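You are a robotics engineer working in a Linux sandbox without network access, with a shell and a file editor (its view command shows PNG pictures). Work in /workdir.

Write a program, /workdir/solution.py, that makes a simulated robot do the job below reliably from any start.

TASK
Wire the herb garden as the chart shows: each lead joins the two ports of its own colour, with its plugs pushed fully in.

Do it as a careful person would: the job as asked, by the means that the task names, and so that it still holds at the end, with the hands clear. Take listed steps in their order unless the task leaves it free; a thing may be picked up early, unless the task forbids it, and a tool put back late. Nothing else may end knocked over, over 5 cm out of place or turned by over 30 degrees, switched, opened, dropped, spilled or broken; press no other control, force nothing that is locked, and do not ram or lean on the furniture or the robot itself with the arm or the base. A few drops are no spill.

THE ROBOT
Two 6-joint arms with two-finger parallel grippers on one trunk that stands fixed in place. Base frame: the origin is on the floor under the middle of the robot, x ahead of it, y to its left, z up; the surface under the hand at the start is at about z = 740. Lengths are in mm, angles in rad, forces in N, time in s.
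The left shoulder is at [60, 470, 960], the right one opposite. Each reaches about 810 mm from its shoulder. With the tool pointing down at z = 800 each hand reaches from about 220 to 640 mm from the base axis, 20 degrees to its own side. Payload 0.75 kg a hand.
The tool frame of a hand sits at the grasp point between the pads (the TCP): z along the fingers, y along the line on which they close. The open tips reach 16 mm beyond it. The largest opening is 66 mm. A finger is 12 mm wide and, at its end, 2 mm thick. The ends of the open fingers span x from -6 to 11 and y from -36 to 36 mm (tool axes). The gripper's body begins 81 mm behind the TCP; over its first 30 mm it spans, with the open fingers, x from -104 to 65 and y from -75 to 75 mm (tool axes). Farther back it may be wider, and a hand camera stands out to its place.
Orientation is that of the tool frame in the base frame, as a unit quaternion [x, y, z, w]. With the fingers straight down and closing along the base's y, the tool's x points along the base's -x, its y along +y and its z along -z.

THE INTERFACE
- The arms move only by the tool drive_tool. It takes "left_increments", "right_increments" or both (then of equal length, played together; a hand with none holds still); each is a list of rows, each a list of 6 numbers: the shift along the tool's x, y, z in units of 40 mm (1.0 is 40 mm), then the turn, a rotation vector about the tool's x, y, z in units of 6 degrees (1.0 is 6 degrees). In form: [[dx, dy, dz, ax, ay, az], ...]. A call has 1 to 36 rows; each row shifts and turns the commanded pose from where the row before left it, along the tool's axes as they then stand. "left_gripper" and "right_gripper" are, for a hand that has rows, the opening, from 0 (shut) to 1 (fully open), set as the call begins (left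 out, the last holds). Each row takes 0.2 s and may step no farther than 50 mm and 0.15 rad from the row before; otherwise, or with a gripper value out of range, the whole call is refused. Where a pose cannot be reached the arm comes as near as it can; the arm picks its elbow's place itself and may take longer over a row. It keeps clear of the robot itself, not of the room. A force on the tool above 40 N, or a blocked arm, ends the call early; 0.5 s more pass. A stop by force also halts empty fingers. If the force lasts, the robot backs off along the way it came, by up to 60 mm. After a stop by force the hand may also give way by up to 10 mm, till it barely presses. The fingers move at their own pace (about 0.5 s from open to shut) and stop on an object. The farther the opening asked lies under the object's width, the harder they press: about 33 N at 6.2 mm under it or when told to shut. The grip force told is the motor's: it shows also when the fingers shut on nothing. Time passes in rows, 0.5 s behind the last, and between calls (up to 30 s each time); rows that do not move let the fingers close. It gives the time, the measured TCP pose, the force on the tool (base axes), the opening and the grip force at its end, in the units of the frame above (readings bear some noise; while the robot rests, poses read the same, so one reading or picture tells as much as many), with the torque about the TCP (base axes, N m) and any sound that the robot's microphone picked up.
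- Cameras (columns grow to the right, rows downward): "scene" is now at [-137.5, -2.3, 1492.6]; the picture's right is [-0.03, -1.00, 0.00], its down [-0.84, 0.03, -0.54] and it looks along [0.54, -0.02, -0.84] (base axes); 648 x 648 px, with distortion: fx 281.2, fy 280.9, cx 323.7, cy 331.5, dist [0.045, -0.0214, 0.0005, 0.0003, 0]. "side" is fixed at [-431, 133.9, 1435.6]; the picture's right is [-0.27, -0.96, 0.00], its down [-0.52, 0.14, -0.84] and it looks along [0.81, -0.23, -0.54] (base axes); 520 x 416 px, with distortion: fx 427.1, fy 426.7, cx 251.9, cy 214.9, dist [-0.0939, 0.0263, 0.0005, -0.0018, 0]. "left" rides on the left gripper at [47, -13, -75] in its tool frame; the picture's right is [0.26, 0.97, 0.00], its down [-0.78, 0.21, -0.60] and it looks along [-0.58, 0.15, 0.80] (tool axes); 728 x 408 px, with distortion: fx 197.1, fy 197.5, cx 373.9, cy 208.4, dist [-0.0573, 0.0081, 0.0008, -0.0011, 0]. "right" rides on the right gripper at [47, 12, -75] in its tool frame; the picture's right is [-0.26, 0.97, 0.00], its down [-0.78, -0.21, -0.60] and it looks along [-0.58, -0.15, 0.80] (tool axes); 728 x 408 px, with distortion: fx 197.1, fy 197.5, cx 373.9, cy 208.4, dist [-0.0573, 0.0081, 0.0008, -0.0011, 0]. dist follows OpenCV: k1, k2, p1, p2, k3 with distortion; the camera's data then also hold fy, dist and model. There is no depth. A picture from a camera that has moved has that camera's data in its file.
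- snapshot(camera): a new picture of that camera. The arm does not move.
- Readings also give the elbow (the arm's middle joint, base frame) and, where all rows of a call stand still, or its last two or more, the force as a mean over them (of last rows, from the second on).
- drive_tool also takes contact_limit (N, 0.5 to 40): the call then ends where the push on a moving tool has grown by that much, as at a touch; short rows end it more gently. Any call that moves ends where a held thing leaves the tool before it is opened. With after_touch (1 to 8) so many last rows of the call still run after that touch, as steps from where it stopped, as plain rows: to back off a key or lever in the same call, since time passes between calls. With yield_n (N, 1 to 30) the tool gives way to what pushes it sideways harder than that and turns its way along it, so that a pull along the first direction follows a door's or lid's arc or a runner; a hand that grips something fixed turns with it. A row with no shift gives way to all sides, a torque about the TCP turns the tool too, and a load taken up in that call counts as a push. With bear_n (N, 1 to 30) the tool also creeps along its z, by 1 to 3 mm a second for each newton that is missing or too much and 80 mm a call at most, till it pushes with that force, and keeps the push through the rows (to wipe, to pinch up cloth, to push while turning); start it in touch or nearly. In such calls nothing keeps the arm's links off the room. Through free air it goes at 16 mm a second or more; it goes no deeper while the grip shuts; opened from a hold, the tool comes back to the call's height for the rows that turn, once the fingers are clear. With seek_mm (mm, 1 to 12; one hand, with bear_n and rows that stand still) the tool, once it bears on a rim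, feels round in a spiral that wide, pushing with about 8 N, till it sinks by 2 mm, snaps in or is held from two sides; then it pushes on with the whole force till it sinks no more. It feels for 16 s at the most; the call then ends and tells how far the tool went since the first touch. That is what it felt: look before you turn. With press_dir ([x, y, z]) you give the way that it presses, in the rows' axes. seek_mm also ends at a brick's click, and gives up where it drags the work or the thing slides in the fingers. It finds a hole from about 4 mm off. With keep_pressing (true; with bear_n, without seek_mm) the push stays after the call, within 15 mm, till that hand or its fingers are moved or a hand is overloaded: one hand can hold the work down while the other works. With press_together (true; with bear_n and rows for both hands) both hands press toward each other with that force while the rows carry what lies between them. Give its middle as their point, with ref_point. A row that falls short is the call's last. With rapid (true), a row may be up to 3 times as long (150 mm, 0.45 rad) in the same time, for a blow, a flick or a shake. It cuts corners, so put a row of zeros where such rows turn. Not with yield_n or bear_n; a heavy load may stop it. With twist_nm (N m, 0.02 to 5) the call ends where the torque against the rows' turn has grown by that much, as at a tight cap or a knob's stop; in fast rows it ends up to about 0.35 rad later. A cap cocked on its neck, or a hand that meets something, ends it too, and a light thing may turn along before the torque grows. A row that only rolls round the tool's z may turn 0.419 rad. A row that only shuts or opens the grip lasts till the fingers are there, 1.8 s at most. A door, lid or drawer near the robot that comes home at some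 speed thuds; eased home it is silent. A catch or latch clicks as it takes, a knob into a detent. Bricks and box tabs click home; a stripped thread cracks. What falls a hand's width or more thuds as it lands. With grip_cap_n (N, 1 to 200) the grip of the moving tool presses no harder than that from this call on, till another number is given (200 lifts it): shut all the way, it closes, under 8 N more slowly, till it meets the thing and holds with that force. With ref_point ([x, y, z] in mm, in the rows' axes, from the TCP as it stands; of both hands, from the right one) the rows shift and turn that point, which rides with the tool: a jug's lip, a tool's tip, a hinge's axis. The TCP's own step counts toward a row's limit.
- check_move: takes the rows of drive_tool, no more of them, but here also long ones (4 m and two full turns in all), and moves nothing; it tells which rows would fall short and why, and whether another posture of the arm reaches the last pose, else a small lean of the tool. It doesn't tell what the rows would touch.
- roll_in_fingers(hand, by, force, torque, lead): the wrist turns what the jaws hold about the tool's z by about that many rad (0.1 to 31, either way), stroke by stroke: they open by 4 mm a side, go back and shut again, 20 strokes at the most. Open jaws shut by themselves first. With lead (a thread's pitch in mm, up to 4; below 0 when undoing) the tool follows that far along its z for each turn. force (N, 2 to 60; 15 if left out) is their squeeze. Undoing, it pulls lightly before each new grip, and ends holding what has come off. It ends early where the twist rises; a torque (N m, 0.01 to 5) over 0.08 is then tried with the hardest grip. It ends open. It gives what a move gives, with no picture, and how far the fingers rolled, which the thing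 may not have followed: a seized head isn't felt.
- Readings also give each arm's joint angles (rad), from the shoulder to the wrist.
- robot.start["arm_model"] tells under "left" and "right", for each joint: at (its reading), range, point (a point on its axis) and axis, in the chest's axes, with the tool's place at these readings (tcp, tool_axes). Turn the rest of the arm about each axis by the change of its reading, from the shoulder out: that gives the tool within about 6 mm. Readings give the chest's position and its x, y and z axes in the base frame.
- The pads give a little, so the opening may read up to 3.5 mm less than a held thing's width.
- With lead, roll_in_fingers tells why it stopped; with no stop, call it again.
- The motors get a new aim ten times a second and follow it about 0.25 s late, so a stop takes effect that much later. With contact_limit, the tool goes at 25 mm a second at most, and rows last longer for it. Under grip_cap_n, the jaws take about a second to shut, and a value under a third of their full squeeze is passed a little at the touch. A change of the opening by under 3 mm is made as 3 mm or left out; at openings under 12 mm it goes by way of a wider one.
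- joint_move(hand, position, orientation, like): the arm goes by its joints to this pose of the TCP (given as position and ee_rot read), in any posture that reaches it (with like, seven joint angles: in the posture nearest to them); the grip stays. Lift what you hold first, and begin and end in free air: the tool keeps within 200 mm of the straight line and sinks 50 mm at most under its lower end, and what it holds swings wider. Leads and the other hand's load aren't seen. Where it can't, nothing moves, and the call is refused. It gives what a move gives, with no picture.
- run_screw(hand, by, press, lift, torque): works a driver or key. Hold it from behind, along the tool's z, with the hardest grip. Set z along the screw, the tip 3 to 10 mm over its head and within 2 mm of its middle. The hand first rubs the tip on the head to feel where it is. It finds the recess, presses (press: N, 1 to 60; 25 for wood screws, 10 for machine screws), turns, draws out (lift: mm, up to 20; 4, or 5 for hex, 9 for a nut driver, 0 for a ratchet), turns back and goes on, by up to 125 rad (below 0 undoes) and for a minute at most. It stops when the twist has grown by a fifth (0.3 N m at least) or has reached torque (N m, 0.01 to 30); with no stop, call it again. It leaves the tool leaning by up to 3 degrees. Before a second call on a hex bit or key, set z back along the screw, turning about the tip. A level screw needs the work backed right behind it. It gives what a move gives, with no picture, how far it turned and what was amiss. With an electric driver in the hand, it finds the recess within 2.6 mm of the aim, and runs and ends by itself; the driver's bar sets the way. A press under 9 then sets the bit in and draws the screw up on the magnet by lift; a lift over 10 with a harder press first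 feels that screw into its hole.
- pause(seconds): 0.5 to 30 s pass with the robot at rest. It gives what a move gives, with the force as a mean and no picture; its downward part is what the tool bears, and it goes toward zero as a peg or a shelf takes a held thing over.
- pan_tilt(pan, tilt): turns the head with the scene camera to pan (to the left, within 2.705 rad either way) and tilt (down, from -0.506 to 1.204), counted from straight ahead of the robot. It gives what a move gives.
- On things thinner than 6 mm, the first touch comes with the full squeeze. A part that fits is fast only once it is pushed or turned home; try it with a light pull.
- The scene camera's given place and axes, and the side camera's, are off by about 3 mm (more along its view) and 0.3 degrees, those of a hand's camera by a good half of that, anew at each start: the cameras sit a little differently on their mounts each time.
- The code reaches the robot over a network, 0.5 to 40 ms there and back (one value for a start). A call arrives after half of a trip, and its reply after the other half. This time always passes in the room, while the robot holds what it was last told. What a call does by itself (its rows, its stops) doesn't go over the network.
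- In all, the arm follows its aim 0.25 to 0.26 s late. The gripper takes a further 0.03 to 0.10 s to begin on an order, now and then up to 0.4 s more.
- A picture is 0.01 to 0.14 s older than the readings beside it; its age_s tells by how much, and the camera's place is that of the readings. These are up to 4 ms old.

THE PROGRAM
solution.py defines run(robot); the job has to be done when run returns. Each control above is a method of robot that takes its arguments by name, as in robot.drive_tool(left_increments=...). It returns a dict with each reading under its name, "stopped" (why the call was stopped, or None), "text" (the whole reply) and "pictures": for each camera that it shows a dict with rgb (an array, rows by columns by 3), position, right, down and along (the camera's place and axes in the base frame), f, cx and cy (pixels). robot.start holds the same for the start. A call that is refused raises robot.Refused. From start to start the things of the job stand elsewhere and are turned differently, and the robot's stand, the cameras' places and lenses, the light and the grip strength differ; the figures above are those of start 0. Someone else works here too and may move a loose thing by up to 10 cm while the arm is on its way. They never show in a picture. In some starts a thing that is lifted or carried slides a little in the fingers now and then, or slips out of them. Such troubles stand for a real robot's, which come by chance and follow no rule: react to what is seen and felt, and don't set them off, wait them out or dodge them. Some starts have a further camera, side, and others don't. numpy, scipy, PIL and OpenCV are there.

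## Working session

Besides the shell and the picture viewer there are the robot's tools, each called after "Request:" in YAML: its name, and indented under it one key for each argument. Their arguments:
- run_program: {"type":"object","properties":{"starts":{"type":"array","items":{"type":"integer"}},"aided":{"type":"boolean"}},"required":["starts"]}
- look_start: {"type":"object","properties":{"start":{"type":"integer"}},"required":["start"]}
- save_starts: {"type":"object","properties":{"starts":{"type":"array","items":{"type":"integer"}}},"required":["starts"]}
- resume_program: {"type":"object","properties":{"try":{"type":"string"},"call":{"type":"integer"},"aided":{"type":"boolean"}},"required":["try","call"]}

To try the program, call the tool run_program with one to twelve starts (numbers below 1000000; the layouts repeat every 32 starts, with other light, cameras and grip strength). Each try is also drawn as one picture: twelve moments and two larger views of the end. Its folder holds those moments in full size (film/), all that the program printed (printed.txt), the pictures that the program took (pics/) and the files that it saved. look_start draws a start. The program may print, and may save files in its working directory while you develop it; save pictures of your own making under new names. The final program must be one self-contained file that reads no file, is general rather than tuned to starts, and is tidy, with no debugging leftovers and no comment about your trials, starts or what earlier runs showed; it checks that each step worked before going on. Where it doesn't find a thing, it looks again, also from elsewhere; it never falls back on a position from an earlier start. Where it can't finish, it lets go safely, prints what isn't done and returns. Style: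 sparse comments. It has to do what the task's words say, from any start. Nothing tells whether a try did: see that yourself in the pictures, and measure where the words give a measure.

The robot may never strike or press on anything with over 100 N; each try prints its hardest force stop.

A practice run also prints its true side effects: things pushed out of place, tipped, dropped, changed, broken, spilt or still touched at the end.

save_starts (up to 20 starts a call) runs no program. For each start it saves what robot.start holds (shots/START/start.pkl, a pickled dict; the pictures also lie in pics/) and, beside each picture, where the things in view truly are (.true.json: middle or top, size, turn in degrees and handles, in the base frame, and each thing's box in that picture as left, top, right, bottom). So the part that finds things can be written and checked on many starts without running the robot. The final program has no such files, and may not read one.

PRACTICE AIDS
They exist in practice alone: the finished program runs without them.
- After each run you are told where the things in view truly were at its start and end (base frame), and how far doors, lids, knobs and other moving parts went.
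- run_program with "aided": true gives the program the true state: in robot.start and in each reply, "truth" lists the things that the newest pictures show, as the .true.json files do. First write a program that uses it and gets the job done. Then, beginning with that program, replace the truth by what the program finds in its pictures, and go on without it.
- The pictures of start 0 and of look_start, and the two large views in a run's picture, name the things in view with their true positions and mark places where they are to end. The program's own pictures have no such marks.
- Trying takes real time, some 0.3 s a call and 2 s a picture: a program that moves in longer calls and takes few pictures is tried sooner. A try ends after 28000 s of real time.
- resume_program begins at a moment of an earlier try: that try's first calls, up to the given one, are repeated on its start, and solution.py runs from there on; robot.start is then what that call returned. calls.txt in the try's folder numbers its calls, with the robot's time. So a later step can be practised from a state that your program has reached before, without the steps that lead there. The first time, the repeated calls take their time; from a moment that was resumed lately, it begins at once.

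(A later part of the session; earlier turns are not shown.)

```bash
cd /workdir; cat src/vis.py
```

```text
# ---------------------------------------------------------------- pictures

# Hue and its spread in degrees, for the rings round the ports.
HUE = {'red': (0, 14), 'orange': (25, 11), 'yellow': (51, 13), 'green': (130, 40), 'blue': (220, 35)}
# Log colour ratios (red/green + i green/blue) of the leads, relative to the wooden top.
TINT = {'red': 0.85 - 0.16j, 'orange': 0.40 + 0.44j, 'yellow': 0.02 + 0.72j,
        'green': -0.66 + 0.25j, 'blue': -0.48 - 0.82j}
WOOD = 0.13 + 0.27j


def tint(rgb):
    logs = np.log(rgb + 10)
    return logs[..., 0] - logs[..., 1] + 1j * (logs[..., 1] - logs[..., 2])


def chroma(rgb):
    r, g, b = np.moveaxis(rgb, -1, 0)
    return r - (g + b) / 2 + 0.866j * (g - b)


def hue_error(c, colour):
    return np.degrees(np.angle(c * np.exp(-1j * np.radians(HUE[colour][0])))) / HUE[colour][1]


def hue_score(rgb, colour):
    c = chroma(rgb) / (rgb.mean(-1) + 40)
    return (abs(c) * np.exp(-0.5 * hue_error(c, colour) ** 2)).astype(np.float32)


class View:
    """A picture with its camera."""

    def __init__(self, picture, wood=WOOD):
        self.rgb = np.asarray(picture['rgb'], np.float32)
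        self.f = np.array([picture['f'], picture.get('fy', picture['f'])], float)
        self.centre = np.array([picture['cx'], picture['cy']], float)
        self.dist = np.array(picture.get('dist', np.zeros(5)), float)
        self.p = np.array(picture['position'], float)
        axes = np.array([picture[k] for k in ('right', 'down', 'along')], float)
        self.R = Rotation.from_matrix(axes.T).as_matrix()
        self.wood, self.masks = wood, {}

    def in_frame(self, p, R):
        other = copy.copy(self)
        other.p, other.R = R.T @ (self.p - p), R.T @ self.R
        return other

    def turned(self, rotation, about):
        other = copy.copy(self)
        other.p, other.R = about + rotation @ (self.p - about), rotation @ self.R
        return other

    def project(self, points):
        P = (points - self.p) @ self.R
        depth = np.maximum(P[..., 2], 1e-3)
        x, y = P[..., 0] / depth, P[..., 1] / depth
        k1, k2, p1, p2, k3 = self.dist
        r2 = x * x + y * y
        gain = 1 + r2 * (k1 + r2 * (k2 + r2 * k3))
        uv = np.stack([x * gain + 2 * p1 * x * y + p2 * (r2 + 2 * x * x),
                       y * gain + p1 * (r2 + 2 * y * y) + 2 * p2 * x * y], -1) * self.f + self.centre
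        uv[r2 > 7] = -1e4
        return uv

    def rays(self, uv):
        K = np.array([[self.f[0], 0, self.centre[0]], [0, self.f[1], self.centre[1]], [0, 0, 1]])
        flat = cv2.undistortPointsIter(uv.reshape(-1, 1, 2), K, self.dist, None, None, (3, 40, 1e-7))
        return np.c_[flat.reshape(-1, 2), np.ones(len(uv))] @ self.R.T

    def sample(self, uv, image=None):
        image = self.rgb if image is None else image
        flat = uv.reshape(-1, 2).astype(np.float32)
        sheet = np.resize(flat, (len(flat) // 1024 + 1, 1024, 2))
        out = cv2.remap(image, sheet, None, cv2.INTER_LINEAR).reshape((-1,) + image.shape[2:])
        return out[:len(flat)].reshape(uv.shape[:-1] + image.shape[2:])

    def at(self, points, image=None):
        return self.sample(self.project(points), image)

    def balance(self, face):
        """Measures this camera's colour cast on the table in front of the devices."""
        rgb = self.at(grid(np.linspace(face - 230, face - 20, 40)[:, None],
                           np.linspace(-600, 500, 220), TABLE_Z))
        z = tint(rgb)
        z = z[(rgb.mean(-1) > 70) & (abs(z - WOOD) < 0.25)]
        if len(z) > 100:
            self.wood, self.masks = np.median(z.real) + 1j * np.median(z.imag), {}
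        return self.wood

    def mask(self, colour, strict=True):
        """How much each pixel looks like the lead of this colour, from 0 to 1."""
        low = 0.3 if colour != 'blue' else 0.5 if strict else 0.35
        if (colour, low) not in self.masks:
            u = (tint(self.rgb) - self.wood) / TINT[colour]
            spread = 0.33 if colour in ('orange', 'yellow') else 0.5
            self.masks[colour, low] = np.float32(np.clip((u.real - low) / (0.8 - low), 0, 1)
                                                 * np.clip(1.8 - 1.3 * abs(np.angle(u)) / spread, 0, 1))
        return self.masks[colour, low]

    def strand(self, colour):
        """Like mask, but it also shows a lead that is too thin to have its full colour."""
        u = (tint(self.rgb) - self.wood) / TINT[colour]
        low, spread = {'red': (0.14, 0.5), 'green': (0.12, 0.75), 'blue': (0.18, 0.5)}.get(colour, (0.22, 0.35))
        return np.float32(np.clip((u.real - low) / 0.08, 0, 1) * (abs(np.angle(u)) < spread))

    def foreign(self, colour):
        """Where leads of other colours are, without the thin fringes that colours have at their edges."""
        others = np.max([self.mask(c) for c in TINT if c != colour], 0)
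        return cv2.morphologyEx(np.maximum(others - self.mask(colour), 0), cv2.MORPH_OPEN, np.ones((3, 3)))


def find_skew(view, expected=None):
    """The small turn of the camera that lines up the straight edges in its picture with the base's axes.

    It keeps close to the expected one, if that is given, since slanting things like the chart can mislead it.
    """
    found = cv2.createLineSegmentDetector().detect(np.uint8(255 * (view.rgb.mean(-1) / 255) ** 0.7))[0]
    ends = np.reshape([] if found is None else found, (-1, 2, 2)).astype(float)
    leads = cv2.dilate(np.max([view.mask(c) for c in TINT], 0), np.ones((9, 9)))
    ends = ends[(norm(ends[:, 0] - ends[:, 1], axis=1) > 14) & (view.sample(ends.mean(1), leads) < 0.4)]
    if len(ends) < 20:
        return np.eye(3)
    length = norm(ends[:, 0] - ends[:, 1], axis=1)
    normals = unit(np.cross(view.rays(ends[:, 0]), view.rays(ends[:, 1])))
    spans, weights = ((0.18, 0.025), [600, 2000, 600]) if expected is None else ((0.045, 0.01), [15000] * 3)
    best = start = np.zeros(3) if expected is None else turn_vector(expected)
    for span in spans:
        g = np.linspace(-span, span, 21)
        turns = best + grid(g[:, None, None], g[:, None], g).reshape(-1, 3)
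        misfit = abs(normals + np.cross(turns[:, None], normals)).min(-1) / np.maximum(0.004 + 0.25 / length, span / 15)
        best = turns[(np.exp(-misfit ** 2 / 2) @ np.sqrt(length) - (turns - start) ** 2 @ weights).argmax()]
    note('      skew', np.degrees(best))  #D
    return turn(best)


def find_ports(view, names, xs, not_at=()):
    """A row of rings of these colours in a picture from above, as how sure and a list of (colour, place)."""
    ys, dz = np.arange(-760, 620, 2.0), np.arange(-20, 20.1, 2)
    offset = dz + 1j * dz[:, None]
    ring, outside = abs(abs(offset) - RING_R + 1) < 3, abs(abs(offset) - 18) < 2
    kernels = []
    for direction in 1j ** np.arange(4):
        sector = abs(np.angle(offset / direction)) <= np.pi / 4
        kernels.append(ring * sector / (ring * sector).sum() - outside * sector / (outside * sector).sum())
    table = np.median(view.at(grid(xs[:, None] - 100, ys[100:-100], TABLE_Z)))
    colours, strength = [], []
    for x in xs:
        strip = view.at(grid(x, ys, PORT_Z + dz[:, None]))
        sides = np.array([chroma(cv2.filter2D(strip, -1, k)[len(dz) // 2]) for k in kernels])
        mean = sides.mean(0)
        ground = cv2.filter2D(strip, -1, outside / outside.sum())[len(dz) // 2]
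        white = np.exp(-(abs(tint(ground) - view.wood + WOOD) / 0.24) ** 4)
        black = np.exp(-(ground.mean(-1) / table / 0.6) ** 8)
        colours.append(mean)
        strength.append(np.maximum(white, black) * np.maximum((sides * np.exp(-1j * np.angle(mean))).real.min(0), 0))
    colours, strength, best = np.array(colours), np.array(strength), (0, 0, [])
    for y in not_at:
        strength[:, abs(ys - y) < 32] = 0
    for i in range(2, len(xs) - 2):
        band = strength[i - 2:i + 3] * np.array([0.9, 0.97, 1, 0.97, 0.9])[:, None]
        row, peaks = band.max(0), []
        for _ in range(len(names) + 3):
            j = row.argmax()
            peaks.append((i - 2 + band[:, j].argmax(), j))
            row[abs(ys - ys[j]) < 32] = 0
        I, J = np.array(peaks).T
        fits = np.array([np.sqrt(strength[I, J]) * np.exp(-hue_error(colours[I, J], n) ** 2 / 8) for n in names])
        chosen = linear_sum_assignment(-fits)
        if fits[chosen].sum() > best[0]:
            face = np.median(xs[I[chosen[1]]])
            best = (fits[chosen].sum(), fits[chosen].min(),
                    [(n, np.array([face, y, PORT_Z])) for n, y in zip(names, ys[J[chosen[1]]])])
    note('ports', best[0], best[1])  #D
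    return best[1:]


def fullness(view, mask, place):
    """How much it looks from afar as if a plug stood in this port, from 0 to 1."""
    points = place + grid(np.arange(-28, -13, 2.0)[:, None], np.arange(-10.5, 10.6, 1.5), 0)
    return np.convolve(view.at(points, mask).mean(0), np.ones(7) / 7, 'valid').max()


def search_ring(view, guess, colour, reach):
    """Rough place of a ring of this colour near the guess, or None."""
    step = 0.75
    g, k = np.arange(-reach - 20, reach + 20.1, step), np.arange(-18, 18.1, step)
    points = guess + grid(0, g, g[:, None])
    score = np.minimum(hue_score(view.at(points), colour), 0.25)
    radius, best = np.hypot(k, k[:, None]), (0.05, None)
    for scale in (0.8, 0.87, 0.93, 1, 1.07, 1.15, 1.24):
        ring = abs(radius - RING_R * scale) < 1.4 * scale
        rest = (abs(radius - 15 * scale) < 1.5) | (radius < 7 * scale)
        match = cv2.filter2D(score, -1, ring / ring.sum() - rest / rest.sum())
        match[np.hypot(g, g[:, None]) > reach] = 0
        i = np.unravel_index(match.argmax(), match.shape)
        if match[i] > best[0]:
            best = match[i], view.p + (points[i] - view.p) / scale
    return best[1]


def fit_ring(view, centre, colour, depth=None):
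    """Exact middle of a ring that may be partly hidden, or None."""
    angle = np.linspace(0, 2 * np.pi, 72, endpoint=False)
    spokes, r = grid(0, np.cos(angle), np.sin(angle)), np.arange(5.6, 15.3, 0.2)
    for _ in range(3):
        rgb = view.at(centre + spokes[:, None] * r[:, None])
        ground = (rgb[:, :4].mean(1) + rgb[:, -4:].mean(1)) / 2
        paint = rgb[:, abs(r - RING_R) < 0.9].mean(1)
        u = (paint - ground)[:, None]
        share = ((rgb - ground[:, None]) * u).sum(-1) / ((u * u).sum(-1) + 1e-6)
        good = (hue_score(paint, colour) > 0.08) & (abs(np.c_[share[:, :4], share[:, -4:]]).max(1) < 0.3)
        share = np.clip(share - 0.25, 0, 0.5)
        width = share.sum(1) * 0.4
        good &= (width > 2.2) & (width < 5)
        if good.sum() < (36 if depth is None else 20):
            return None
        middle = (share * r).sum(1)[good] / share.sum(1)[good]
        rays = view.rays(view.project(centre + spokes[good] * middle[:, None]))

        def misfit(c):
            on_face = view.p + rays * (c[0] - view.p[0]) / rays[:, :1]
            return np.r_[norm(on_face - c, axis=1) - RING_R, 0 if depth is None else (c[0] - depth) / 8]

        centre = least_squares(misfit, centre, loss='soft_l1', f_scale=0.15).x
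    note('      ring', centre, good.sum())  #D
    return centre


def plug_score(view, mask, centres, axes):
    """How well plugs with these body centres and pin directions explain the mask."""
    c, a = centres[..., None, None, :], axes[..., None, None, :]
    across = unit(np.cross(a, view.p - c))

    def seen(along, side):
        return view.at(c + a * np.reshape(along, (-1, 1, 1)) + across * np.reshape(side, (-1, 1)), mask)

    body, both = [-11, -4, 4, 11], (-1, -2)
    return (seen(body, [-4.5, 0, 4.5]).mean(both) - 0.7 * seen(body, [-10.5, 10.5]).mean(both)
            + 0.3 * seen([-20, -26, -34], [0]).mean(both) - 0.4 * seen([-28, -36], [-7, 7]).mean(both)
            - 0.5 * seen([21, 27, 34], [-8, -4, 0, 4, 8]).max(-1).mean(-1))


def apart(found):
    """The best of each group of finds that lie close together, best first."""
    kept = []
    for find in sorted(found, key=lambda f: -f[0]):
        if all(norm(find[1] - other[1]) > 25 for other in kept):
            kept.append(find)
    return kept


def find_lying(view, mask, xs, ys, z, expected=0.0, trust=0.0):
    """Plugs that lie in this area, as (score, body centre, yaw), best first."""
    def best(c, span, yaws):
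        g = np.linspace(-span, span, 7)
        centres = c + grid(g[:, None], g, 0).reshape(-1, 1, 3)
        score = plug_score(view, mask, centres, heading(yaws)) + trust * (np.cos(yaws - expected) - 1)
        i, j = np.unravel_index(score.argmax(), score.shape)
        return score[i, j], centres[i, 0], yaws[j]

    places = grid(xs[:, None], ys, z)
    blobs = ndimage.gaussian_filter(view.at(places, mask), 5 / (xs[1] - xs[0]))
    found = []
    while len(found) < 14 and blobs.max() > 0.15:
        c = places[np.unravel_index(blobs.argmax(), blobs.shape)]
        blobs[norm(places - c, axis=-1) < 18] = 0
        _, c, yaw = best(c, 9, np.arange(24) * np.pi / 12)
        found += [best(c, 4.5, yaw + flip + np.linspace(-0.24, 0.24, 7)) for flip in (0, np.pi)]
    return apart(found)


def likeness(view, centre, yaw):
    """More for a find with a grey pin, less for one that changes hue from side to side, as where two leads touch."""
    def tints(along, side):
        points = centre + along[:, None, None] * heading(yaw) + side[:, None] * heading(yaw + np.pi / 2)
        return tint(view.at(points)) - view.wood

    grey = tints(np.arange(22, 41, 6), np.arange(-6, 6.1, 1.5)) / -WOOD
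    pin = (np.clip(grey.real, 0, 1) * (abs(grey - 0.8) < 1)).max(1).mean()
    left, right = tints(np.arange(-9, 10, 3), np.array([-4, 4])).mean(0)
    return 0.75 * min(pin, 0.2) - 0.5 * min(abs(np.angle(left * right.conj())), 0.5)


def outline(eye, c, a, n=16):
    """The silhouette of a plug's body seen from eye, as four runs of points."""
    t = (eye - c) @ a
    out = eye - c - t * a
    e = unit(out)
    f = np.cross(a, e)
    graze = np.arccos(min(BODY_R / norm(out), 0.999))
    u = (np.arange(n) + 0.5) / n
    near, far = graze * (2 * u - 1), -graze - u * (2 * np.pi - 2 * graze)
    runs = [(-graze + 0 * u, 2 * u - 1), (far if t > BODY_HALF else near, 1 + 0 * u),
            (graze + 0 * u, 1 - 2 * u), ((far if t < -BODY_HALF else near)[::-1], -1 + 0 * u)]
    return np.array([c + np.outer(along, a) * BODY_HALF
                     + BODY_R * (np.outer(np.cos(angle), e) + np.outer(np.sin(angle), f))
                     for angle, along in runs])


def contour(view, c, a):
    """The silhouette's points, their pixels and the outward normals there."""
    points = outline(view.p, c, a)
    uv = view.project(points)
    normals = unit(np.gradient(uv, axis=1)[..., ::-1] * [1, -1]).reshape(-1, 2)
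    uv = uv.reshape(-1, 2)
    return points.reshape(-1, 3), uv, normals * np.sign(((uv - uv.mean(0)) * normals).sum(1))[:, None]


def find_edges(view, mask, uv, normals, reach):
    """Where the mask ends along each normal, and how sharply."""
    t = np.arange(-reach - 3, reach + 3.01, 0.25)
    lines = uv[:, None] + normals[:, None] * t[:, None]
    total = np.cumsum(view.sample(lines, mask), 1)
    drop = (2 * total[:, 12:-12] - total[:, :-24] - total[:, 24:]) / 12
    rows, j = np.arange(len(uv)), (drop - 0.02 * abs(t[12:-12])).argmax(1)
    rgb = view.sample(lines)[rows[:, None], j[:, None] + 12 + np.arange(-10, 11)]
    rgb = rgb - rgb[:, -1:]
    share = np.clip((rgb * rgb[:, :1]).sum(-1) / ((rgb[:, :1] ** 2).sum(-1) + 1e-6), 0, 1)
    return uv + normals * (t[j + 12] + (share.sum(1) - 10.5) * 0.25)[:, None], drop[rows, j]


def fit_body(view, colour, shape, spread, visible=None, reaches=(6, 4, 2, 2), wary=True):
    """Fits shape(x) -> (centre, axis) to the body's edges; gives these and the share that fits.

    If wary, edges next to other leads are left out.
    """
    x, mask = np.zeros(len(spread)), view.mask(colour)
    hidden = cv2.dilate(view.foreign(colour), np.ones((5, 5))) * wary
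    for reach in reaches:
        c, a = shape(x)
        points, uv, normals = contour(view, c, a)
        edges, sharp = find_edges(view, mask, uv, normals, reach)
        good = (sharp > 0.4) & (view.sample(edges, hidden) < 0.6)
        if visible:
            good &= visible(points - c, a)
        if good.sum() < 14:
            return None

        def misfit(v):
            model = view.project(outline(view.p, *shape(v))).reshape(-1, 2)
            off = ((model - edges) * normals).sum(1)[good]
            return np.r_[off / (1 + (off / 0.6) ** 2) ** 0.25, v / spread]

        fit = least_squares(misfit, x)
        x = fit.x
    return *shape(x), (abs(fit.fun[:good.sum()]) < 0.57).sum() / len(good)


def fit_lying(view, colour, centre, yaw):
    """Body centre and axis of a plug that lies about here, or None."""
    def shape(x):
        return centre + x[:3], unit(heading(yaw + x[3] / 30) + Z * x[4] / 30)

    for wary in (True, False):
        fit = fit_body(view, colour, shape, np.array([99, 99, 4, 99, 6]), wary=wary)
        note('      lying fit', wary, fit)  #D
        if fit and fit[2] > 0.33:
            return fit[:2]
    return None


def held_axis(pitch):
    return np.stack([-np.cos(pitch), 0 * pitch, np.sin(pitch)], -1)


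def find_pitch(view, rear, expected):
    """Turns a held plug round its rear end till its front rim, and then its pin's end, lie on edges."""
    logs = np.log(cv2.GaussianBlur(view.rgb, (0, 0), 0.6) + 10)
    features = 3 * logs - 2 * logs.mean(-1, keepdims=True)
    angle = np.linspace(-1.2, 1.2, 11)[:, None]

    def edge(uv):
        normals = 1.25 * unit(np.gradient(uv, axis=0)[:, ::-1] * [1, -1])
        step = view.sample(uv + normals, features) - view.sample(uv - normals, features)
        return np.tanh(2 * norm(step, axis=-1)).mean()

    def scores(pitch):
        a = held_axis(pitch)
        c = rear + BODY_HALF * a
        up = unit(np.cross(a, np.cross(view.p - c, a)))
        arc = np.cos(angle) * up + np.sin(angle) * np.cross(a, up)
        rim, end, inner = (view.project(c + along * a + r * arc) for along, r in
                           ((BODY_HALF, BODY_R), (TIP, 2.2), (TIP, 1.3)))
        way = unit(view.project(c[None] + TIP * a)[0] - view.project(c[None])[0])
        showing = np.clip(((end[5] - rim[5]) @ way - 1) / 3, 0, 1)
        return edge(rim), showing * (edge(end) - 0.3 * edge(inner + 3 * way) - 0.3)

    pitches = expected + np.radians(np.arange(-24, 24.1, 0.5))
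    rim, pin = np.array([scores(pitch) for pitch in pitches]).T
    off = np.degrees(pitches - expected)
    off -= off[(rim - 0.1 * np.log1p((off / 5) ** 2)).argmax()]
    return pitches[(rim + pin - 0.15 * np.log1p((off / 2) ** 2) - 9 * (abs(off) > 4.1)).argmax()]


def fit_held(view, colour, centre, pitch):
    """The plug between the fingers, in tool axes: body centre and pitch; or None."""
    g = np.arange(-12, 12.1, 1.5)
    centres = centre + grid(g[:, None, None], np.arange(-2, 2.1, 1)[:, None], g).reshape(-1, 1, 3)
    pitches = pitch + np.radians(np.arange(-24, 25, 6))
    score = plug_score(view, view.mask(colour) + view.foreign(colour) / 2, centres, held_axis(pitches))
    score -= 0.012 * norm(centres - centre, axis=-1) + 0.6 * abs(pitches - pitch)
    i, j = np.unravel_index(score.argmax(), score.shape)

    def shape(x):
        return centres[i, 0] + x[:3], held_axis(pitches[j] + x[3] / 30)

    def visible(points, a):
        along, side = points @ a, points[:, 1] * np.sign(view.p[1])
        return ~((side > 2) & (along > -11)) & ~((along < -13) & (abs(side) < 4.5))

    fit = fit_body(view, colour, shape, np.array([8, 2, 4, 2]), visible)
    note('      held fit', score.max(), fit)  #D
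    if fit is None or fit[2] < 0.22 or (abs(fit[0] - [2, 0, 14]) > [19, 6, 15]).any():
        return None
    rear = fit[0] - BODY_HALF * fit[1]
    pitch = find_pitch(view, rear, pitch)
    return rear + BODY_HALF * held_axis(pitch), pitch


def leads_at_fingers(view, colour):
    """For each other colour, the pixels round the fingertips that show its lead; the view is in tool axes."""
    g = np.arange(-34, 34.1, 1.0)
    uv = view.project(np.array([[PAD_X, 0, FINGER_END - 3]])) + np.stack(np.meshgrid(g, g), -1)
    near = (np.hypot(g, g[:, None]) < 34) & (view.sample(uv, view.foreign(colour)) > 0.3)
    return np.array([near & (view.sample(uv, view.mask(c)) > 0.3) for c in TINT if c != colour])


def find_arch(view, colour, mouth):
    """The middle of a ring of which only the upper half shows, or None."""
    angle, score = np.linspace(-0.2, np.pi + 0.2, 30), hue_score(view.rgb, colour)
    arch, upward = grid(0, np.cos(angle), np.sin(angle)), unit(np.cross(mouth - view.p, Y))
    for span in (12, 1.2):
        g = np.linspace(-span, span, 25)[:, None]
        mouths = (mouth + g * Y + g[:, None] * upward).reshape(-1, 1, 3)
        match = sum(weight * view.at(mouths + arch * (RING_R + r), score).mean(1)
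                    for r, weight in ((-2.5, -0.5), (-0.9, 0.5), (0.9, 0.5), (2.5, -0.5)))
        mouth = mouths[match.argmax(), 0]
    note('      arch', match.max(), mouth)  #D
    return mouth if match.max() > 0.06 else None


def fit_seated(view, colour, mouth):
    """The gap between the face and the body of a plug in this port, or None if there is none."""
    mask, ray = view.mask(colour) + view.foreign(colour) / 2, unit(mouth - view.p)

    def placed(gap, yaw, pitch, farther=0.0, y=0.0):
        a = unit(np.array([1, yaw / 30, pitch / 30]))
        return mouth + farther * ray + y * Y - (BODY_HALF + gap) * a, a

    def contrast(guess):
        _, uv, normals = contour(view, *placed(*guess))
        return (view.sample(uv - 1.5 * normals, mask) - view.sample(uv + 1.5 * normals, mask)).mean()

    guess = max(itertools.product(np.arange(0, 27, 1.5), (0, -2, 2, -4, 4), (0, -2, 2)), key=contrast)
    fit = fit_body(view, colour, lambda x: placed(*(np.r_[guess, 0, 0] + x)), np.array([10, 5, 1.5, 3, 0.7]),
                   reaches=(2, 1.5, 1.5))
    note('      seated', guess, contrast(guess), fit)  #D
    if contrast(guess) < 0.3 or fit is None or fit[2] < 0.3:
        return None
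    across = np.cross(ray, Y)
    return (mouth - fit[0]) @ across / (fit[1] @ across) - BODY_HALF
```

```bash
cd /workdir; cat src/plan.py
```

```text
# ---------------------------------------------------------------- planning

TRAVEL_Z = TABLE_Z + 88
CLEAR_OF_FACE = 125.0
PLATFORM_X, PLATFORM_Z = 170.0, 845.0
MARGIN = 5.0
GRIP_AT = -7.0  # along the plug from its body's middle, so that the fingertips keep off the face
NEAR_FACE = 95.0
SPARE_LEAD = 290.0  # by which a lead is longer than the way between its ports
SPARE_TABLE = 240.0  # beyond the ends of the row
TILTS = np.radians([30, 25, 37])


@dataclass(eq=False)
class Port:
    """The inner ports are the controller's; side is the way along y from there to the lead's outer port."""
    colour: str
    place: np.ndarray
    inner: bool = False
    side: float = 0.0
    span: float = 0.0
    filled: bool = False
    home: bool = False
    snapped: bool = False
    firm: bool = False
    pushes: int = 0
    entry: 'Entry' = None
    visits: int = 0
    setbacks: int = 0


@dataclass(eq=False)
class Plug:
    colour: str
    centre: np.ndarray
    yaw: float
    dip: float = 0.0
    port: Port = None
    partner: 'Plug' = None


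@dataclass
class Held:
    """A plug between the fingers, in tool axes."""
    centre: np.ndarray
    pitch: float

    @property
    def tip(self):
        return self.centre + TIP * held_axis(self.pitch)

    def pose(self, mouth, roll):
        """The hand's pose that puts the tip at the mouth, pointing along x."""
        R = orient(0, self.pitch, roll)
        return mouth - R @ self.tip, R


def usual_hold(tilt, along=GRIP_AT):
    return Held([PAD_X, 0, FINGER_END - 4.5] - along * held_axis(tilt), tilt)


@dataclass
class Grasp:
    """With a flip of half a turn the pin points back toward the wrist."""
    arm: Arm
    tilt: float
    roll: float
    along: float = GRIP_AT
    opening: float = 25.0
    flip: float = 0.0

    def pose(self, centre, yaw):
        """The hand round a lying plug, with a fingertip on the table."""
        R = orient(yaw + self.flip, self.tilt, self.roll)
        tips = grid(np.array([[-4], [11]]), np.array([-1, 1]) * (self.opening / 2 + 1), FINGER_END)
        depth = ((tips @ R[2]).min() + BODY_R - PAD_X * R[2, 0]) / R[2, 2]
        return centre + self.along * heading(yaw) - R @ [PAD_X, 0, depth], R

    def up(self, yaw):
        return turn(Z * (yaw + self.flip)) @ turn(X * self.roll) @ Z


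@dataclass
class Entry:
    """A hand and its posture for pushing a plug into a port."""
    cost: float
    arm: Arm
    tilt: float
    roll: float


def slack(plug, place):
    """How much nearer to its lead's loose other end a plug comes when it is taken to this place."""
    other = plug.partner.centre
    return np.maximum(norm(plug.centre - other) - norm(place - other, axis=-1), 0)


def hand_hull(opening):
    """Points on the outside of the fingers, the gripper's body, its cameras and the wrist."""
    points = [(x, side * (opening / 2 + 2 + 33 * min(k, 1)), FINGER_END - 55 * k)
              for k in np.arange(0, 1.6, 0.125) for side in (-1, 1) for x in (-5 - 5 * k, 11 + 4 * k)]
    for box in (((-20, 20), (-75, 75), (-81, -111)), ((30, 65), (-30, 30), (-62, -100)),
                ((-104,), (-25, 25), (-88, -140)), ((-45, 45), (-45, 45), (-220,))):
        points += itertools.product(*box)
    return np.array(points)


class Planner:
    """Chooses hands and postures, with places as the scene camera sees them."""

    def __init__(self, arms, ports):
        self.arms, self.ports = arms, ports
        self.face = ports[0].place[0]
        self.entries = {}
        self.arrange()

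    def arrange(self):
        ys = [port.place[1] for port in self.ports]
        for colour in TINT:
            pair = sorted((p for p in self.ports if p.colour == colour), key=lambda p: abs(p.place[1] - np.median(ys)))
            outward = pair[1].place[1] - pair[0].place[1]
            for port in pair:
                port.inner, port.side, port.span = port is pair[0], np.sign(outward), abs(outward)
        self.middle = np.median([port.place[1] for port in self.ports if port.inner])
        self.ends = min(ys) - SPARE_TABLE, max(ys) + SPARE_TABLE
        self.entries.clear()

    def drawn_out(self, port):
        """The y of a straight lead's outer plug when the inner one lies before the controller."""
        return np.clip(port.place[1] + port.side * SPARE_LEAD, *self.ends)

    def room(self, P, ports):
        """How far these points keep from plugs in those ports."""
        offsets = [P - port.place for port in ports]
        return min((norm(d - np.clip(d[:, :1], -40, 0) * X, axis=1).min() - BODY_R for d in offsets), default=99)

    def clearance(self, p, R, opening):
        P = p + hand_hull(opening) @ R.T
        ahead, height = self.face - P[:, 0], P[:, 2] - TABLE_Z
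        gaps = [np.maximum(ahead, height - 65), np.maximum(ahead + 8, height - 165), ahead + 25,
                np.maximum(P[:, 0] - PLATFORM_X, P[:, 2] - PLATFORM_Z)]
        return min(np.min(gaps), self.room(P, [port for port in self.ports if port.filled]))

    def entry(self, arm, port, tilt):
        neighbours = [p for p in self.ports if p.filled and 0 < norm(p.place - port.place) < 70]
        key = arm, port, round(tilt, 3), *neighbours
        if key not in self.entries:
            best = Entry(np.inf, arm, tilt, 0.0)
            for roll in np.radians([0, 6, -6, 12, -12, 18, -18, 24, -24, 30, -30]):
                p, R = usual_hold(tilt).pose(port.place, roll)
                home = p + X * PIN_LENGTH
                near = arm.ik(p, R)
                cost = (max(arm.strain(q, R, near) for q in (p - X * 30, home + X * 12, self.gate(p, R)[0]))
                        + 12 * abs(roll) + 40 * max(abs(roll) - 0.33, 0) + 20 * abs(tilt - TILTS[0])
                        + max(arm.extension(home, R) - 470, 0) ** 2 / 300
                        + 3 * max(4 - self.room(home + hand_hull(20) @ R.T, neighbours), 0))
                if cost < best.cost:
                    best = Entry(cost, arm, tilt, roll)
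            self.entries[key] = best
        return self.entries[key]

    def ways_in(self, port):
        """The entries to a port that are nearly as good as the best, best first."""
        ways = sorted((self.entry(arm, port, tilt) for arm in self.arms for tilt in TILTS), key=lambda e: e.cost)
        return [way for way in ways if way.cost < ways[0].cost + 16]

    def gate(self, p, R):
        """A pose from which p is reached in a straight line, and in which the hand may swing freely."""
        return np.array([min(p[0], self.face - CLEAR_OF_FACE), p[1], max(p[2], TRAVEL_Z)]), R

    def grasp_cost(self, grasp, centre, yaw):
        p, R = grasp.pose(centre, yaw)
        strain = grasp.arm.strain(p, R)
        if not np.isfinite(strain):
            return np.inf
        near = grasp.arm.ik(p, R)
        for q in (p + Y * 10 + X * 6, p - Y * 10 + X * 6, self.gate(p + 60 * grasp.up(yaw), R)[0]):
            if not np.isfinite(grasp.arm.strain(q, R, near)):
                return np.inf
        gap = self.clearance(p, R, grasp.opening)
        return (0.5 * strain + 22 * abs(grasp.roll) + 0.25 * max(MARGIN + 8 - gap, 0)
                + 100 * max(MARGIN - gap, 0))

    def direct(self, plug, port):
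        """The cheapest way from the table straight into the port, as cost, grasp and entry; or None."""
        best, ways = (45, None, None), self.ways_in(port)
        for entry in ways:
            cost = entry.cost - ways[0].cost
            for roll in np.radians([0, 8, -8, 15, -15]) if cost < best[0] else []:
                grasp = Grasp(entry.arm, entry.tilt, roll)
                total = cost + self.grasp_cost(grasp, plug.centre, plug.yaw)
                if total < best[0]:
                    best = total, grasp, entry
        return best if best[1] else None

    def any_grasp(self, plug, tried, goal=None):
        """The best grasp that will do for moving a plug on the table, unlike those tried if there is one."""
        best = 2000, None
        for arm, flip, tilt, roll in itertools.product(self.arms, (0, np.pi), np.radians([15, 0, 30, -15]),
                                                       np.radians([0, 10, -10, 18, -18, 26, -26, 34, -34])):
            grasp = Grasp(arm, tilt, roll, 0.0, opening=25.0 if abs(roll) < 0.4 else 22.0, flip=flip)
            cost = (25 * abs(tilt * roll) + 3 * abs(tilt - 0.3) + 3 * flip
                    + sum(15 + 15 * (abs(g.tilt - tilt) < 0.1) for g in tried if g.arm is arm and g.flip == flip))
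            if cost < best[0]:
                cost += self.grasp_cost(grasp, plug.centre, plug.yaw)
            if cost < best[0] and goal:
                cost += min(self.grasp_cost(replace(grasp, roll=0.0), goal.centre, goal.yaw), 60)
            if cost < best[0]:
                best = cost, grasp
        return best[1]

    def lanes(self):
        return np.arange(max(self.face - 190, PLATFORM_X + 90), self.face - 99, 6.0)

    def drawing_spots(self, view, plug, others):
        """Where a plug may be laid to draw its lead out, clear of other leads and plugs; best first."""
        port, xs = plug.port, self.lanes()
        ys = self.drawn_out(port) - port.side * np.arange(0, port.side * (self.drawn_out(port) - plug.centre[1]), 40)
        centres = grid(xs[:, None], ys, TABLE_Z + BODY_R).reshape(-1, 3)
        nested = self.face - 105 - port.span / 4
        cost = abs(centres - [plug.centre[0], ys[0], 0]) @ [1 / 50, 1 / 8, 0] + abs(centres[:, 0] - nested) / 100
        busy = np.max([view.strand(c) for c in TINT if c != plug.colour], 0)
        trail = grid(np.arange(-24, 25, 3)[:, None], port.side * np.arange(-130, 20, 5), -3).reshape(-1, 3)
        cost += 25 * np.mean(view.at(centres[:, None] + trail, busy) * np.exp(-(trail[:, 0] / 20) ** 2), 1)
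        back = np.arange(0, 451, 10.0)[:, None, None]
        track = centres - back * port.side * Y + np.clip(back / 250 - 0.8, 0, 1) * (plug.centre - centres) * X
        for other in others:
            cost += 2 * np.exp(-(norm(track - other.centre, axis=-1).min(0) / 22) ** 2)
        return [Plug(plug.colour, centres[i], port.side * np.pi / 2) for i in np.argsort(cost)]

    def free_spot(self, view, plug, grasp, avoid, close_by):
        """Where to lay a held plug so that it can be taken well for its port: a Plug, or None.

        A stiff lead that is pushed back toward its loose other end buckles and swings that end about.
        """
        port = plug.port
        centres = grid(self.lanes()[:, None], np.arange(*self.ends, 10.0), TABLE_Z + BODY_R).reshape(-1, 1, 3)
        yaws = np.radians(np.arange(-112.5, 113, 22.5))
        a = heading(yaws)
        busy = np.max([view.strand(c) * (0.5 if c == plug.colour else 1) for c in TINT], 0)
        cost = 0.0
        for along, side in itertools.product(range(-24, 49, 6), range(-24, 25, 6)):
            weight = 1.0 if abs(along) < 19 and abs(side) < 19 else 0.3 if abs(side) < 13 else 0.05
            cost = cost + weight * view.at(centres + along * a + side * np.cross(Z, a) - 3 * Z, busy)
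        cost = 4 * cost + 1.5 * (1 - a @ heading(plug.yaw))
        cost += norm(centres - plug.centre, axis=-1) / (8 if close_by else 60)
        cost += np.maximum(centres[..., 0] - self.face + 140, 0) / 12 + norm(centres - port.place, axis=-1) / 100
        for place in avoid:
            cost[norm(centres[:, 0] - place, axis=-1) < 35] += 20
        for end in (p for p in self.ports if p.colour == plug.colour and p.filled):
            length = max(norm(plug.centre - end.place), norm(port.place - end.place) + 170)
            cost[norm(centres[:, 0] - end.place, axis=-1) > length] = np.inf
        if plug.partner:
            cost += slack(plug, centres) / 25
        cost[:, abs(wrap(yaws + grasp.flip) - wrap(plug.yaw + grasp.flip)) > 2.2] = np.inf
        stranded = 6 if close_by or (plug.partner and plug.centre[0] > self.face - NEAR_FACE) else 45

        def within(arm, tilt, reach):
            wrist = centres - a * 210 * np.sin(tilt) + Z * 210 * np.cos(tilt)
            return norm(wrist - arm.shoulder, axis=-1) < reach

        cost[~within(grasp.arm, grasp.tilt * np.cos(grasp.flip), 590)] = np.inf
        beyond = ~np.any([within(way.arm, way.tilt, 575) for way in self.ways_in(port)], 0)
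        cost += stranded * beyond
        level = replace(grasp, roll=0.0)
        best = np.inf, None
        for k in np.argsort(cost, axis=None)[:600]:
            i, j = np.unravel_index(k, cost.shape)
            if cost[i, j] >= best[0]:
                break
            spot = Plug(plug.colour, centres[i, 0], yaws[j])
            total = cost[i, j] + 0.3 * self.grasp_cost(level, spot.centre, spot.yaw)
            if total < best[0] and not beyond[i, j]:
                onward = self.direct(spot, port)
                total += min(0.5 * onward[0], stranded) if onward else stranded
            if total < best[0]:
                best = total, spot
        note('   spot', best)  #D
        return best[1]
```

```bash
cd /workdir; sed -n 1,340p src/job.py
```

```text
# ---------------------------------------------------------------- the job

PATIENCE = 18  # rounds without a further plug in
HEAD_POSES = ((-0.05, 0.95), (0.1, 0.85), (-0.2, 1.05), (0.0, 0.75))
SWAY = np.radians([(3, 0, 1.5), (0, 1.5, 0), (-3, 0, -1.5), (0, -1.5, 0)] * 2 + [(0, 0, 0)])
SURE = 2.2  # of a port's ring
NARROW = 17.0  # an opening that just clears a plug
MISSES = ((0, 0), (0, 0), (0, 2.5), (0, -2.5), (-2.5, 0), (2.5, 0))


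def same(plug, other, within):
    return other is not None and other.colour == plug.colour and norm(other.centre - plug.centre) < within


def in_front(plug, port):
    return abs(plug.centre[1] - port.place[1]) < 75


def holding(arm):
    return 10 < arm.opening < 15


class Job:
    def __init__(self, robot):
        self.robot = robot
        self.arms = [Arm(robot, 'left'), Arm(robot, 'right')]
        self.wood, self.mouths, self.usual_skew = {}, {}, {}
        self.grip_offset = {arm: np.zeros(3) for arm in self.arms}
        self.ports, self.planner, self.scene = [], None, None
        self.failures, self.grasps_tried, self.searches = [], [], 0
        self.fresh, self.seen_close, self.tugged = None, [], False
        self.drag = np.zeros(3)

    def failed_at(self, colour, place, *kinds):
        return sum(c == colour and norm(p - place) < 25 and (kind in kinds or not kinds)
                   for c, p, kind in self.failures)

    def fail(self, plug, kind):
        note('   FAIL', plug.colour, kind)  #D
        self.failures.append((plug.colour, plug.centre, kind))

    # ---- looking from afar

    def look(self, camera):
        view = View(self.robot.snapshot(camera=camera)['pictures'][camera], self.wood.get(camera, WOOD))
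        note('      pic', self.robot.n, camera)  #D
        if self.planner:
            here = view.balance(self.planner.face)
            view.wood = (here + self.wood.setdefault(camera, here)) / 2
        return view

    def look_from(self, arm, level=False):
        """A picture of the hand's camera. With level, it also tells how the hand is truly turned."""
        view = self.look(arm.name).turned(arm.skew, arm.p)
        if level:
            rotation = find_skew(view, self.usual_skew[arm] @ arm.skew.T if arm in self.usual_skew else None)
            arm.correct(rotation)
            view = view.turned(rotation, arm.p)
        return view

    def calibrate(self, arm):
        """Finds how the hand is truly turned, from the controller's edges."""
        side = np.sign(arm.shoulder[1])
        for back in (125, 105, 90):
            place = np.array([self.planner.face - back, self.planner.middle + side * (back + 20), TABLE_Z + 95])
            self.approach(arm, place, orient(-0.25 * side, 0.5), opening=FULL_OPENING)
            self.look_from(arm, level=True)
        self.usual_skew[arm] = arm.skew
        note('CALIBRATED', arm.name, np.degrees(turn_vector(arm.skew)))  #D
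        self.park(arm)

    def survey_ports(self):
        best = 0, []
        for pan, tilt in HEAD_POSES:
            self.robot.pan_tilt(pan=pan, tilt=tilt)
            view = self.look('scene')
            view.balance(500)
            best = max(best, find_ports(view, 2 * list(HUE), np.arange(380, 680, 2.0)), key=lambda found: found[0])
            if best[0] > SURE:
                break
        if best[0] > 0.3:
            self.ports = [Port(*found) for found in best[1]]
            self.planner = Planner(self.arms, self.ports)
        note('ports', [(p.colour, p.place) for p in self.ports])  #D

    def find_again(self, port):
        """Looks anew for a port that the hand did not find where it was expected."""
        pan, tilt = HEAD_POSES[port.setbacks % len(HEAD_POSES)]
        self.robot.pan_tilt(pan=pan, tilt=tilt)
        sure, found = find_ports(self.look('scene'), [port.colour], self.planner.face + np.arange(-10, 10.1, 2),
                                 [p.place[1] for p in self.ports if p is not port])
        if sure > SURE and norm(found[0][1] - port.place) > 20:
            port.place = found[0][1]
            self.planner.arrange()

    def free_ports(self, colour):
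        return [p for p in self.ports if p.colour == colour and not p.filled]

    def plugged_in(self, view, colour, centre):
        """Whether what seems to lie at centre is a plug in a port."""
        raised = view.p + (centre - view.p) * (PORT_Z - view.p[2]) / (centre[2] - view.p[2])
        return any(p.filled and p.colour == colour and abs(raised[1] - p.place[1]) < 14
                   and raised[0] > p.place[0] - 50 for p in self.ports)

    def survey_plugs(self, views):
        """The loose plugs that these pictures show."""
        face, (low, high), plugs = self.planner.face, self.planner.ends, []
        xs, ys = np.arange(face - 285, face - 7, 2.0), np.arange(low - 70, high + 70, 2.0)
        for colour in filter(self.free_ports, TINT):
            found = []
            for view in views:
                for score, c, yaw in find_lying(view, view.mask(colour), xs, ys, TABLE_Z + BODY_R):
                    score -= 0.15 * self.failed_at(colour, c, 'unseen')
                    if score > 0.2 and not self.plugged_in(view, colour, c):
                        found.append((score + likeness(view, c, yaw), c, yaw))
            found = apart(found)[:len(self.free_ports(colour)) + 1]  #D
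            note('  ', colour, [(round(float(s), 2), c[:2], round(np.degrees(y) % 360)) for s, c, y in found[:3]], self.robot.lying(colour))  #D
            plugs += [Plug(colour, c, yaw) for _, c, yaw in apart(found)[:len(self.free_ports(colour))]]
        for plug in plugs:
            self.pair_up(plug, plugs)
        return plugs

    def pair_up(self, plug, plugs):
        """Gives a plug its partner and its port. The pin of a stretched lead points away from the other end."""
        plug.partner = next((p for p in plugs if p.colour == plug.colour and p is not plug), None)
        ends = [p.place for p in self.ports if p.colour == plug.colour and p.filled]
        for end in [plug.partner.centre] if plug.partner else ends:
            if heading(plug.yaw) @ (end - plug.centre) > 260:
                plug.yaw += np.pi
        plug.yaw = next((p.yaw for p in self.seen_close[::-1] if same(plug, p, 15)), plug.yaw)
        on_left = plug.centre[1] > plug.partner.centre[1] if plug.partner else np.sin(plug.yaw) > 0
        plug.port = (max if on_left else min)(self.free_ports(plug.colour), key=lambda p: p.place[1])

    def look_over_table(self):
        """Pictures of the whole table from the hands' cameras."""
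        views = []
        for arm in self.arms:
            for y in (0.8 * arm.shoulder[1], 0.25 * arm.shoulder[1]):
                arm.travel(np.array([self.planner.face - 170, y, TABLE_Z + 170]), orient(0, -0.15),
                           opening=FULL_OPENING)
                views.append(self.look_from(arm, level=True))
            self.park(arm)
        return views

    def in_doubt(self, port):
        """Whether a port that was worked on needs another look from close by."""
        own = self.scene.mask(port.colour, False)
        if not port.filled:
            return fullness(self.scene, own, port.place) > 0.55
        if fullness(self.scene, np.max([self.scene.mask(c, False) for c in TINT], 0), port.place) < 0.3:
            port.snapped = port.firm = port.home = False
        return not port.home

    # ---- looking from close by

    def sight_plug(self, arm, plug, reach, trust):
        """A lying plug as the hand's camera sees it, with the view; or None."""
        view = self.look_from(arm)
        centre, g = plug.centre, np.arange(-reach, reach + 0.1, 1.5)
        found = find_lying(view, view.mask(plug.colour), centre[0] + g, centre[1] + g, centre[2], plug.yaw, trust)
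        for score, c, yaw in sorted(found, key=lambda f: norm(f[1] - centre) / 150 - f[0])[:2]:
            fit = fit_lying(view, plug.colour, c, yaw) if score > 0.4 else None
            note('      lying', score, c, np.degrees(yaw), fit)  #D
            if fit and abs(fit[0][2] - centre[2]) < 25:
                c, a = fit
                return Plug(plug.colour, c, np.arctan2(a[1], a[0]), (2 * (0.026 - a[2]) + plug.dip) / 3), view
        return None

    def sight_port(self, port, entry):
        """Looks at a port between the open fingers, in the posture that will plug it. False if it isn't there."""
        arm, mouth, hold, known = entry.arm, port.place, usual_hold(entry.tilt), False
        asides = (np.array([12, 40, -16, 60, -40]) * -np.sign(arm.shoulder[1])).tolist()
        for _ in range(7):
            if known:
                arm.line(*hold.pose(mouth + [-11, 0, 11], entry.roll), 8, opening=54)
            elif asides:
                self.approach(arm, *hold.pose(mouth + [-55, asides.pop(0), 20], entry.roll),
                              hold.pose(mouth, entry.roll), opening=FULL_OPENING)
            else:
                break
            view = self.look_from(arm, level=True)
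            ring = search_ring(view, mouth, port.colour, 16 if known else 52)
            ring = None if ring is None else fit_ring(view, ring, port.colour)
            if ring is not None and abs(ring[0] - port.place[0]) < 35:
                shift, mouth = norm(ring - mouth), ring
                self.mouths[arm, port] = mouth
                if known and shift < 8:
                    break
                known = True
            elif known:
                break
        note('   mouth', mouth, mouth - port.place)  #D
        return known

    def sight_held(self, arm, colour, held, weight):
        """Corrects how a plug is held by a picture; weight is what the picture counts for its place."""
        view = self.look_from(arm)
        fit = fit_held(view.in_frame(arm.p, arm.R), colour, held.centre, held.pitch)
        note('      held', fit and (fit[0], round(np.degrees(fit[1]), 1)), arm.opening, self.robot.near(colour, arm), held.centre, np.degrees(held.pitch))  #D
        if fit:
            shift, swing = fit[0] - held.centre, fit[1] - held.pitch
            held = Held(held.centre + shift * (weight if norm(shift) < 3 else 1),
                        held.pitch + swing * (0.5 if abs(swing) < 0.07 else 0.9))
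        return view, held

    def sight_mouth(self, view, port, mouth):
        """The port's middle once more, past the held plug."""
        ring = fit_ring(view, mouth, port.colour, mouth[0])
        if ring is None:
            ring = search_ring(view, mouth, port.colour, 7)
            ring = None if ring is None else fit_ring(view, ring, port.colour, mouth[0])
        if ring is None:
            ring = find_arch(view, port.colour, mouth)
        if ring is None or norm(ring - mouth) > 9:
            return mouth
        return ring + 0.7 * (mouth[0] - ring[0]) * (ring - view.p) / (ring[0] - view.p[0])

    # ---- moving

    def withdraw(self, arm):
        p, R = self.planner.gate(arm.p, arm.R)
        if norm(p - arm.p) > 3:
            arm.line(p, R)

    def approach(self, arm, p, R, onward=None, **options):
        """Goes to a pose, in the posture that suits the pose after it. False if the hand is held up."""
        self.withdraw(arm)
        gate, _ = self.planner.gate(p, R)
        arm.travel(gate, R, arm.ik(*(onward or (p, R))), **options)
        if norm(arm.p - gate) < 45:
            arm.line(p, R, 15)
        return norm(arm.p - p) < 25

    def park(self, arm):
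        if self.planner:
            self.withdraw(arm)
            arm.line(arm.p + Z * max(TRAVEL_Z + 40 - arm.p[2], 0), arm.R)
        pose = np.array([290, arm.shoulder[1] * 1.03, TABLE_Z + 290]), orient(0, -0.2)
        arm.travel(*pose)
        arm.settle(arm.ik(*pose))

    # ---- picking and laying

    def fit_fingers(self, view, plug, grasp):
        """Fits the grasp to the leads round the plug.

        Gives the grasp, how to nudge the plug away from a lead at its flank (None if there is none),
        and whether a lead lies over it.
        """
        foreign = view.foreign(plug.colour)
        a, b = heading(plug.yaw), np.cross(Z, heading(plug.yaw))
        along, side = np.arange(-24, 46.0), np.arange(-26, 26.1, 0.5)
        points = plug.centre + along[:, None, None] * a + side[:, None] * b
        busy = np.maximum(view.at(points - 4 * Z, foreign) * (abs(side) > 6),
                          view.at(points - 4 * Z, view.mask(plug.colour)) * (abs(side) > 13))
        on_top = view.at(points + 5 * Z, foreign)[:, abs(side) < 5].sum(1) / 2

        def under(at):
            return abs(along - grasp.along - at + 1) < 9

        at = min((0, -2, 3, 6, 10), key=lambda at: on_top[under(at)].sum() + abs(at))
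        beside, nudge = busy[under(at)].sum(0) / 2, None
        if beside[abs(side) < 16].sum() > 6:
            shifts = [0] + [d for d in (-4, 4, -8, 8) if np.sign(d) * b @ grasp.up(plug.yaw) < 0.2
                            and self.planner.clearance(*grasp.pose(plug.centre + d * b, plug.yaw), NARROW) > MARGIN]
            nudge = b * min(shifts, key=lambda d: beside[abs(side - d) < 13].sum() + abs(d))
        covered = on_top[along > 0].sum()
        note('      fingers blocked', beside[abs(side) < 16].sum(), 'at', at, 'nudge', nudge, 'covered', covered, 'dip', np.degrees(plug.dip))  #D
        return replace(grasp, along=grasp.along + at), nudge, covered > 10

    def home_in(self, plug, grasp):
        """Brings the open hand over a plug. Gives the plug as it is seen from there, with the view; or None."""
        arm, seen = grasp.arm, plug
        p, R = grasp.pose(plug.centre, plug.yaw)
        above = p + 70 * grasp.up(plug.yaw) - 20 * heading(plug.yaw + grasp.flip)
        if not self.approach(arm, above, R, (p, R), opening=grasp.opening + 4):
            return self.fail(plug, 'cramped')
        for reach, trust, height in ((50, 0.05, 36), (25, 0.2, 16), (18, 0.3, None)):
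            sight = self.sight_plug(arm, seen, reach, trust)
            if sight is None:
                return self.fail(plug, 'unseen')
            moved, seen = norm((sight[0].centre - seen.centre)[:2]), sight[0]
            if heading(seen.yaw) @ heading(plug.yaw) < 0.9:
                self.seen_close.append(Plug(plug.colour, plug.centre, seen.yaw))
                return self.fail(plug, 'turned')
            if moved > reach - 10:
                return self.fail(plug, 'moved')
            p, R = grasp.pose(seen.centre, seen.yaw)
            if height:
                arm.line(p + height * grasp.up(seen.yaw) - R @ self.grip_offset[arm], R, 10)
        self.seen_close = [p for p in self.seen_close if not same(plug, p, 15)]
        return sight

    def close_on(self, plug, grasp, nudge):
        """Brings the fingertips down to the table round a plug that was seen from just above it, and shuts them."""
        arm, offset, up = grasp.arm, self.grip_offset[grasp.arm], grasp.up(plug.yaw)
        p, R = grasp.pose(plug.centre, plug.yaw)
        p, centre = p - R @ offset, plug.centre
        arm.line(p + 10 * up, R, 3, opening=grasp.opening)
        if nudge is not None:
            arm.line(p + 6 * up, R, 2, learn=False)
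            arm.grip(NARROW)
            p, centre = p + nudge, centre + nudge
            arm.line(p + 6 * up, R, 2, learn=False)
        arm.touch_down(p + 6 * up, R, up, 9 if plug.dip > 0.14 else 15)
        note('      touch', R.T @ (arm.p - p), arm.force)  #D
        if abs(grasp.roll) > 0.2 and nudge is None:
            arm.grip(NARROW)
            arm.touch_down(arm.p, R, Z, 6)
            note('      touch', R.T @ (arm.p - p), arm.force)  #D
        centre = arm.R.T @ (centre - arm.p) * [1, 0, 1] + offset
        arm.grip(0)
        note('      shut', arm.opening, centre)  #D
        return centre

    def caught_another(self, arm, view, colour):
        """Whether another lead has come up with the held plug: it stays in the picture as the hand moves aside."""
        before = leads_at_fingers(view, colour)
        note('      leads', before.sum())  #D
        if before.sum() < 40:
            return False
        aside = unit(arm.R[:, 1] * [1, 1, 0])
        arm.line(arm.p + np.copysign(28, aside[0] * (self.planner.face - 150 - arm.p[0])) * aside, arm.R, 10)
        staying = before & leads_at_fingers(self.look_from(arm).in_frame(arm.p, arm.R), colour)
        note('      staying', staying.sum())  #D
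        return staying.sum() > 40

    def pick(self, plug, grasp):
        """Takes a plug off the table. Gives how it is held, or None."""
        arm, sight = grasp.arm, self.home_in(plug, grasp)
        if sight is None:
            return None
        seen, view = sight
        grasp, nudge, covered = self.fit_fingers(view, seen, grasp)
        dip = seen.dip * np.cos(grasp.flip) * (abs(seen.dip) > 0.09)
        leaning = replace(grasp, tilt=min(grasp.tilt - dip, 0.75))
        if dip and self.planner.grasp_cost(leaning, plug.centre, plug.yaw) < 45:
            grasp = leaning
        (p, R), up = grasp.pose(seen.centre, seen.yaw), grasp.up(seen.yaw)
```

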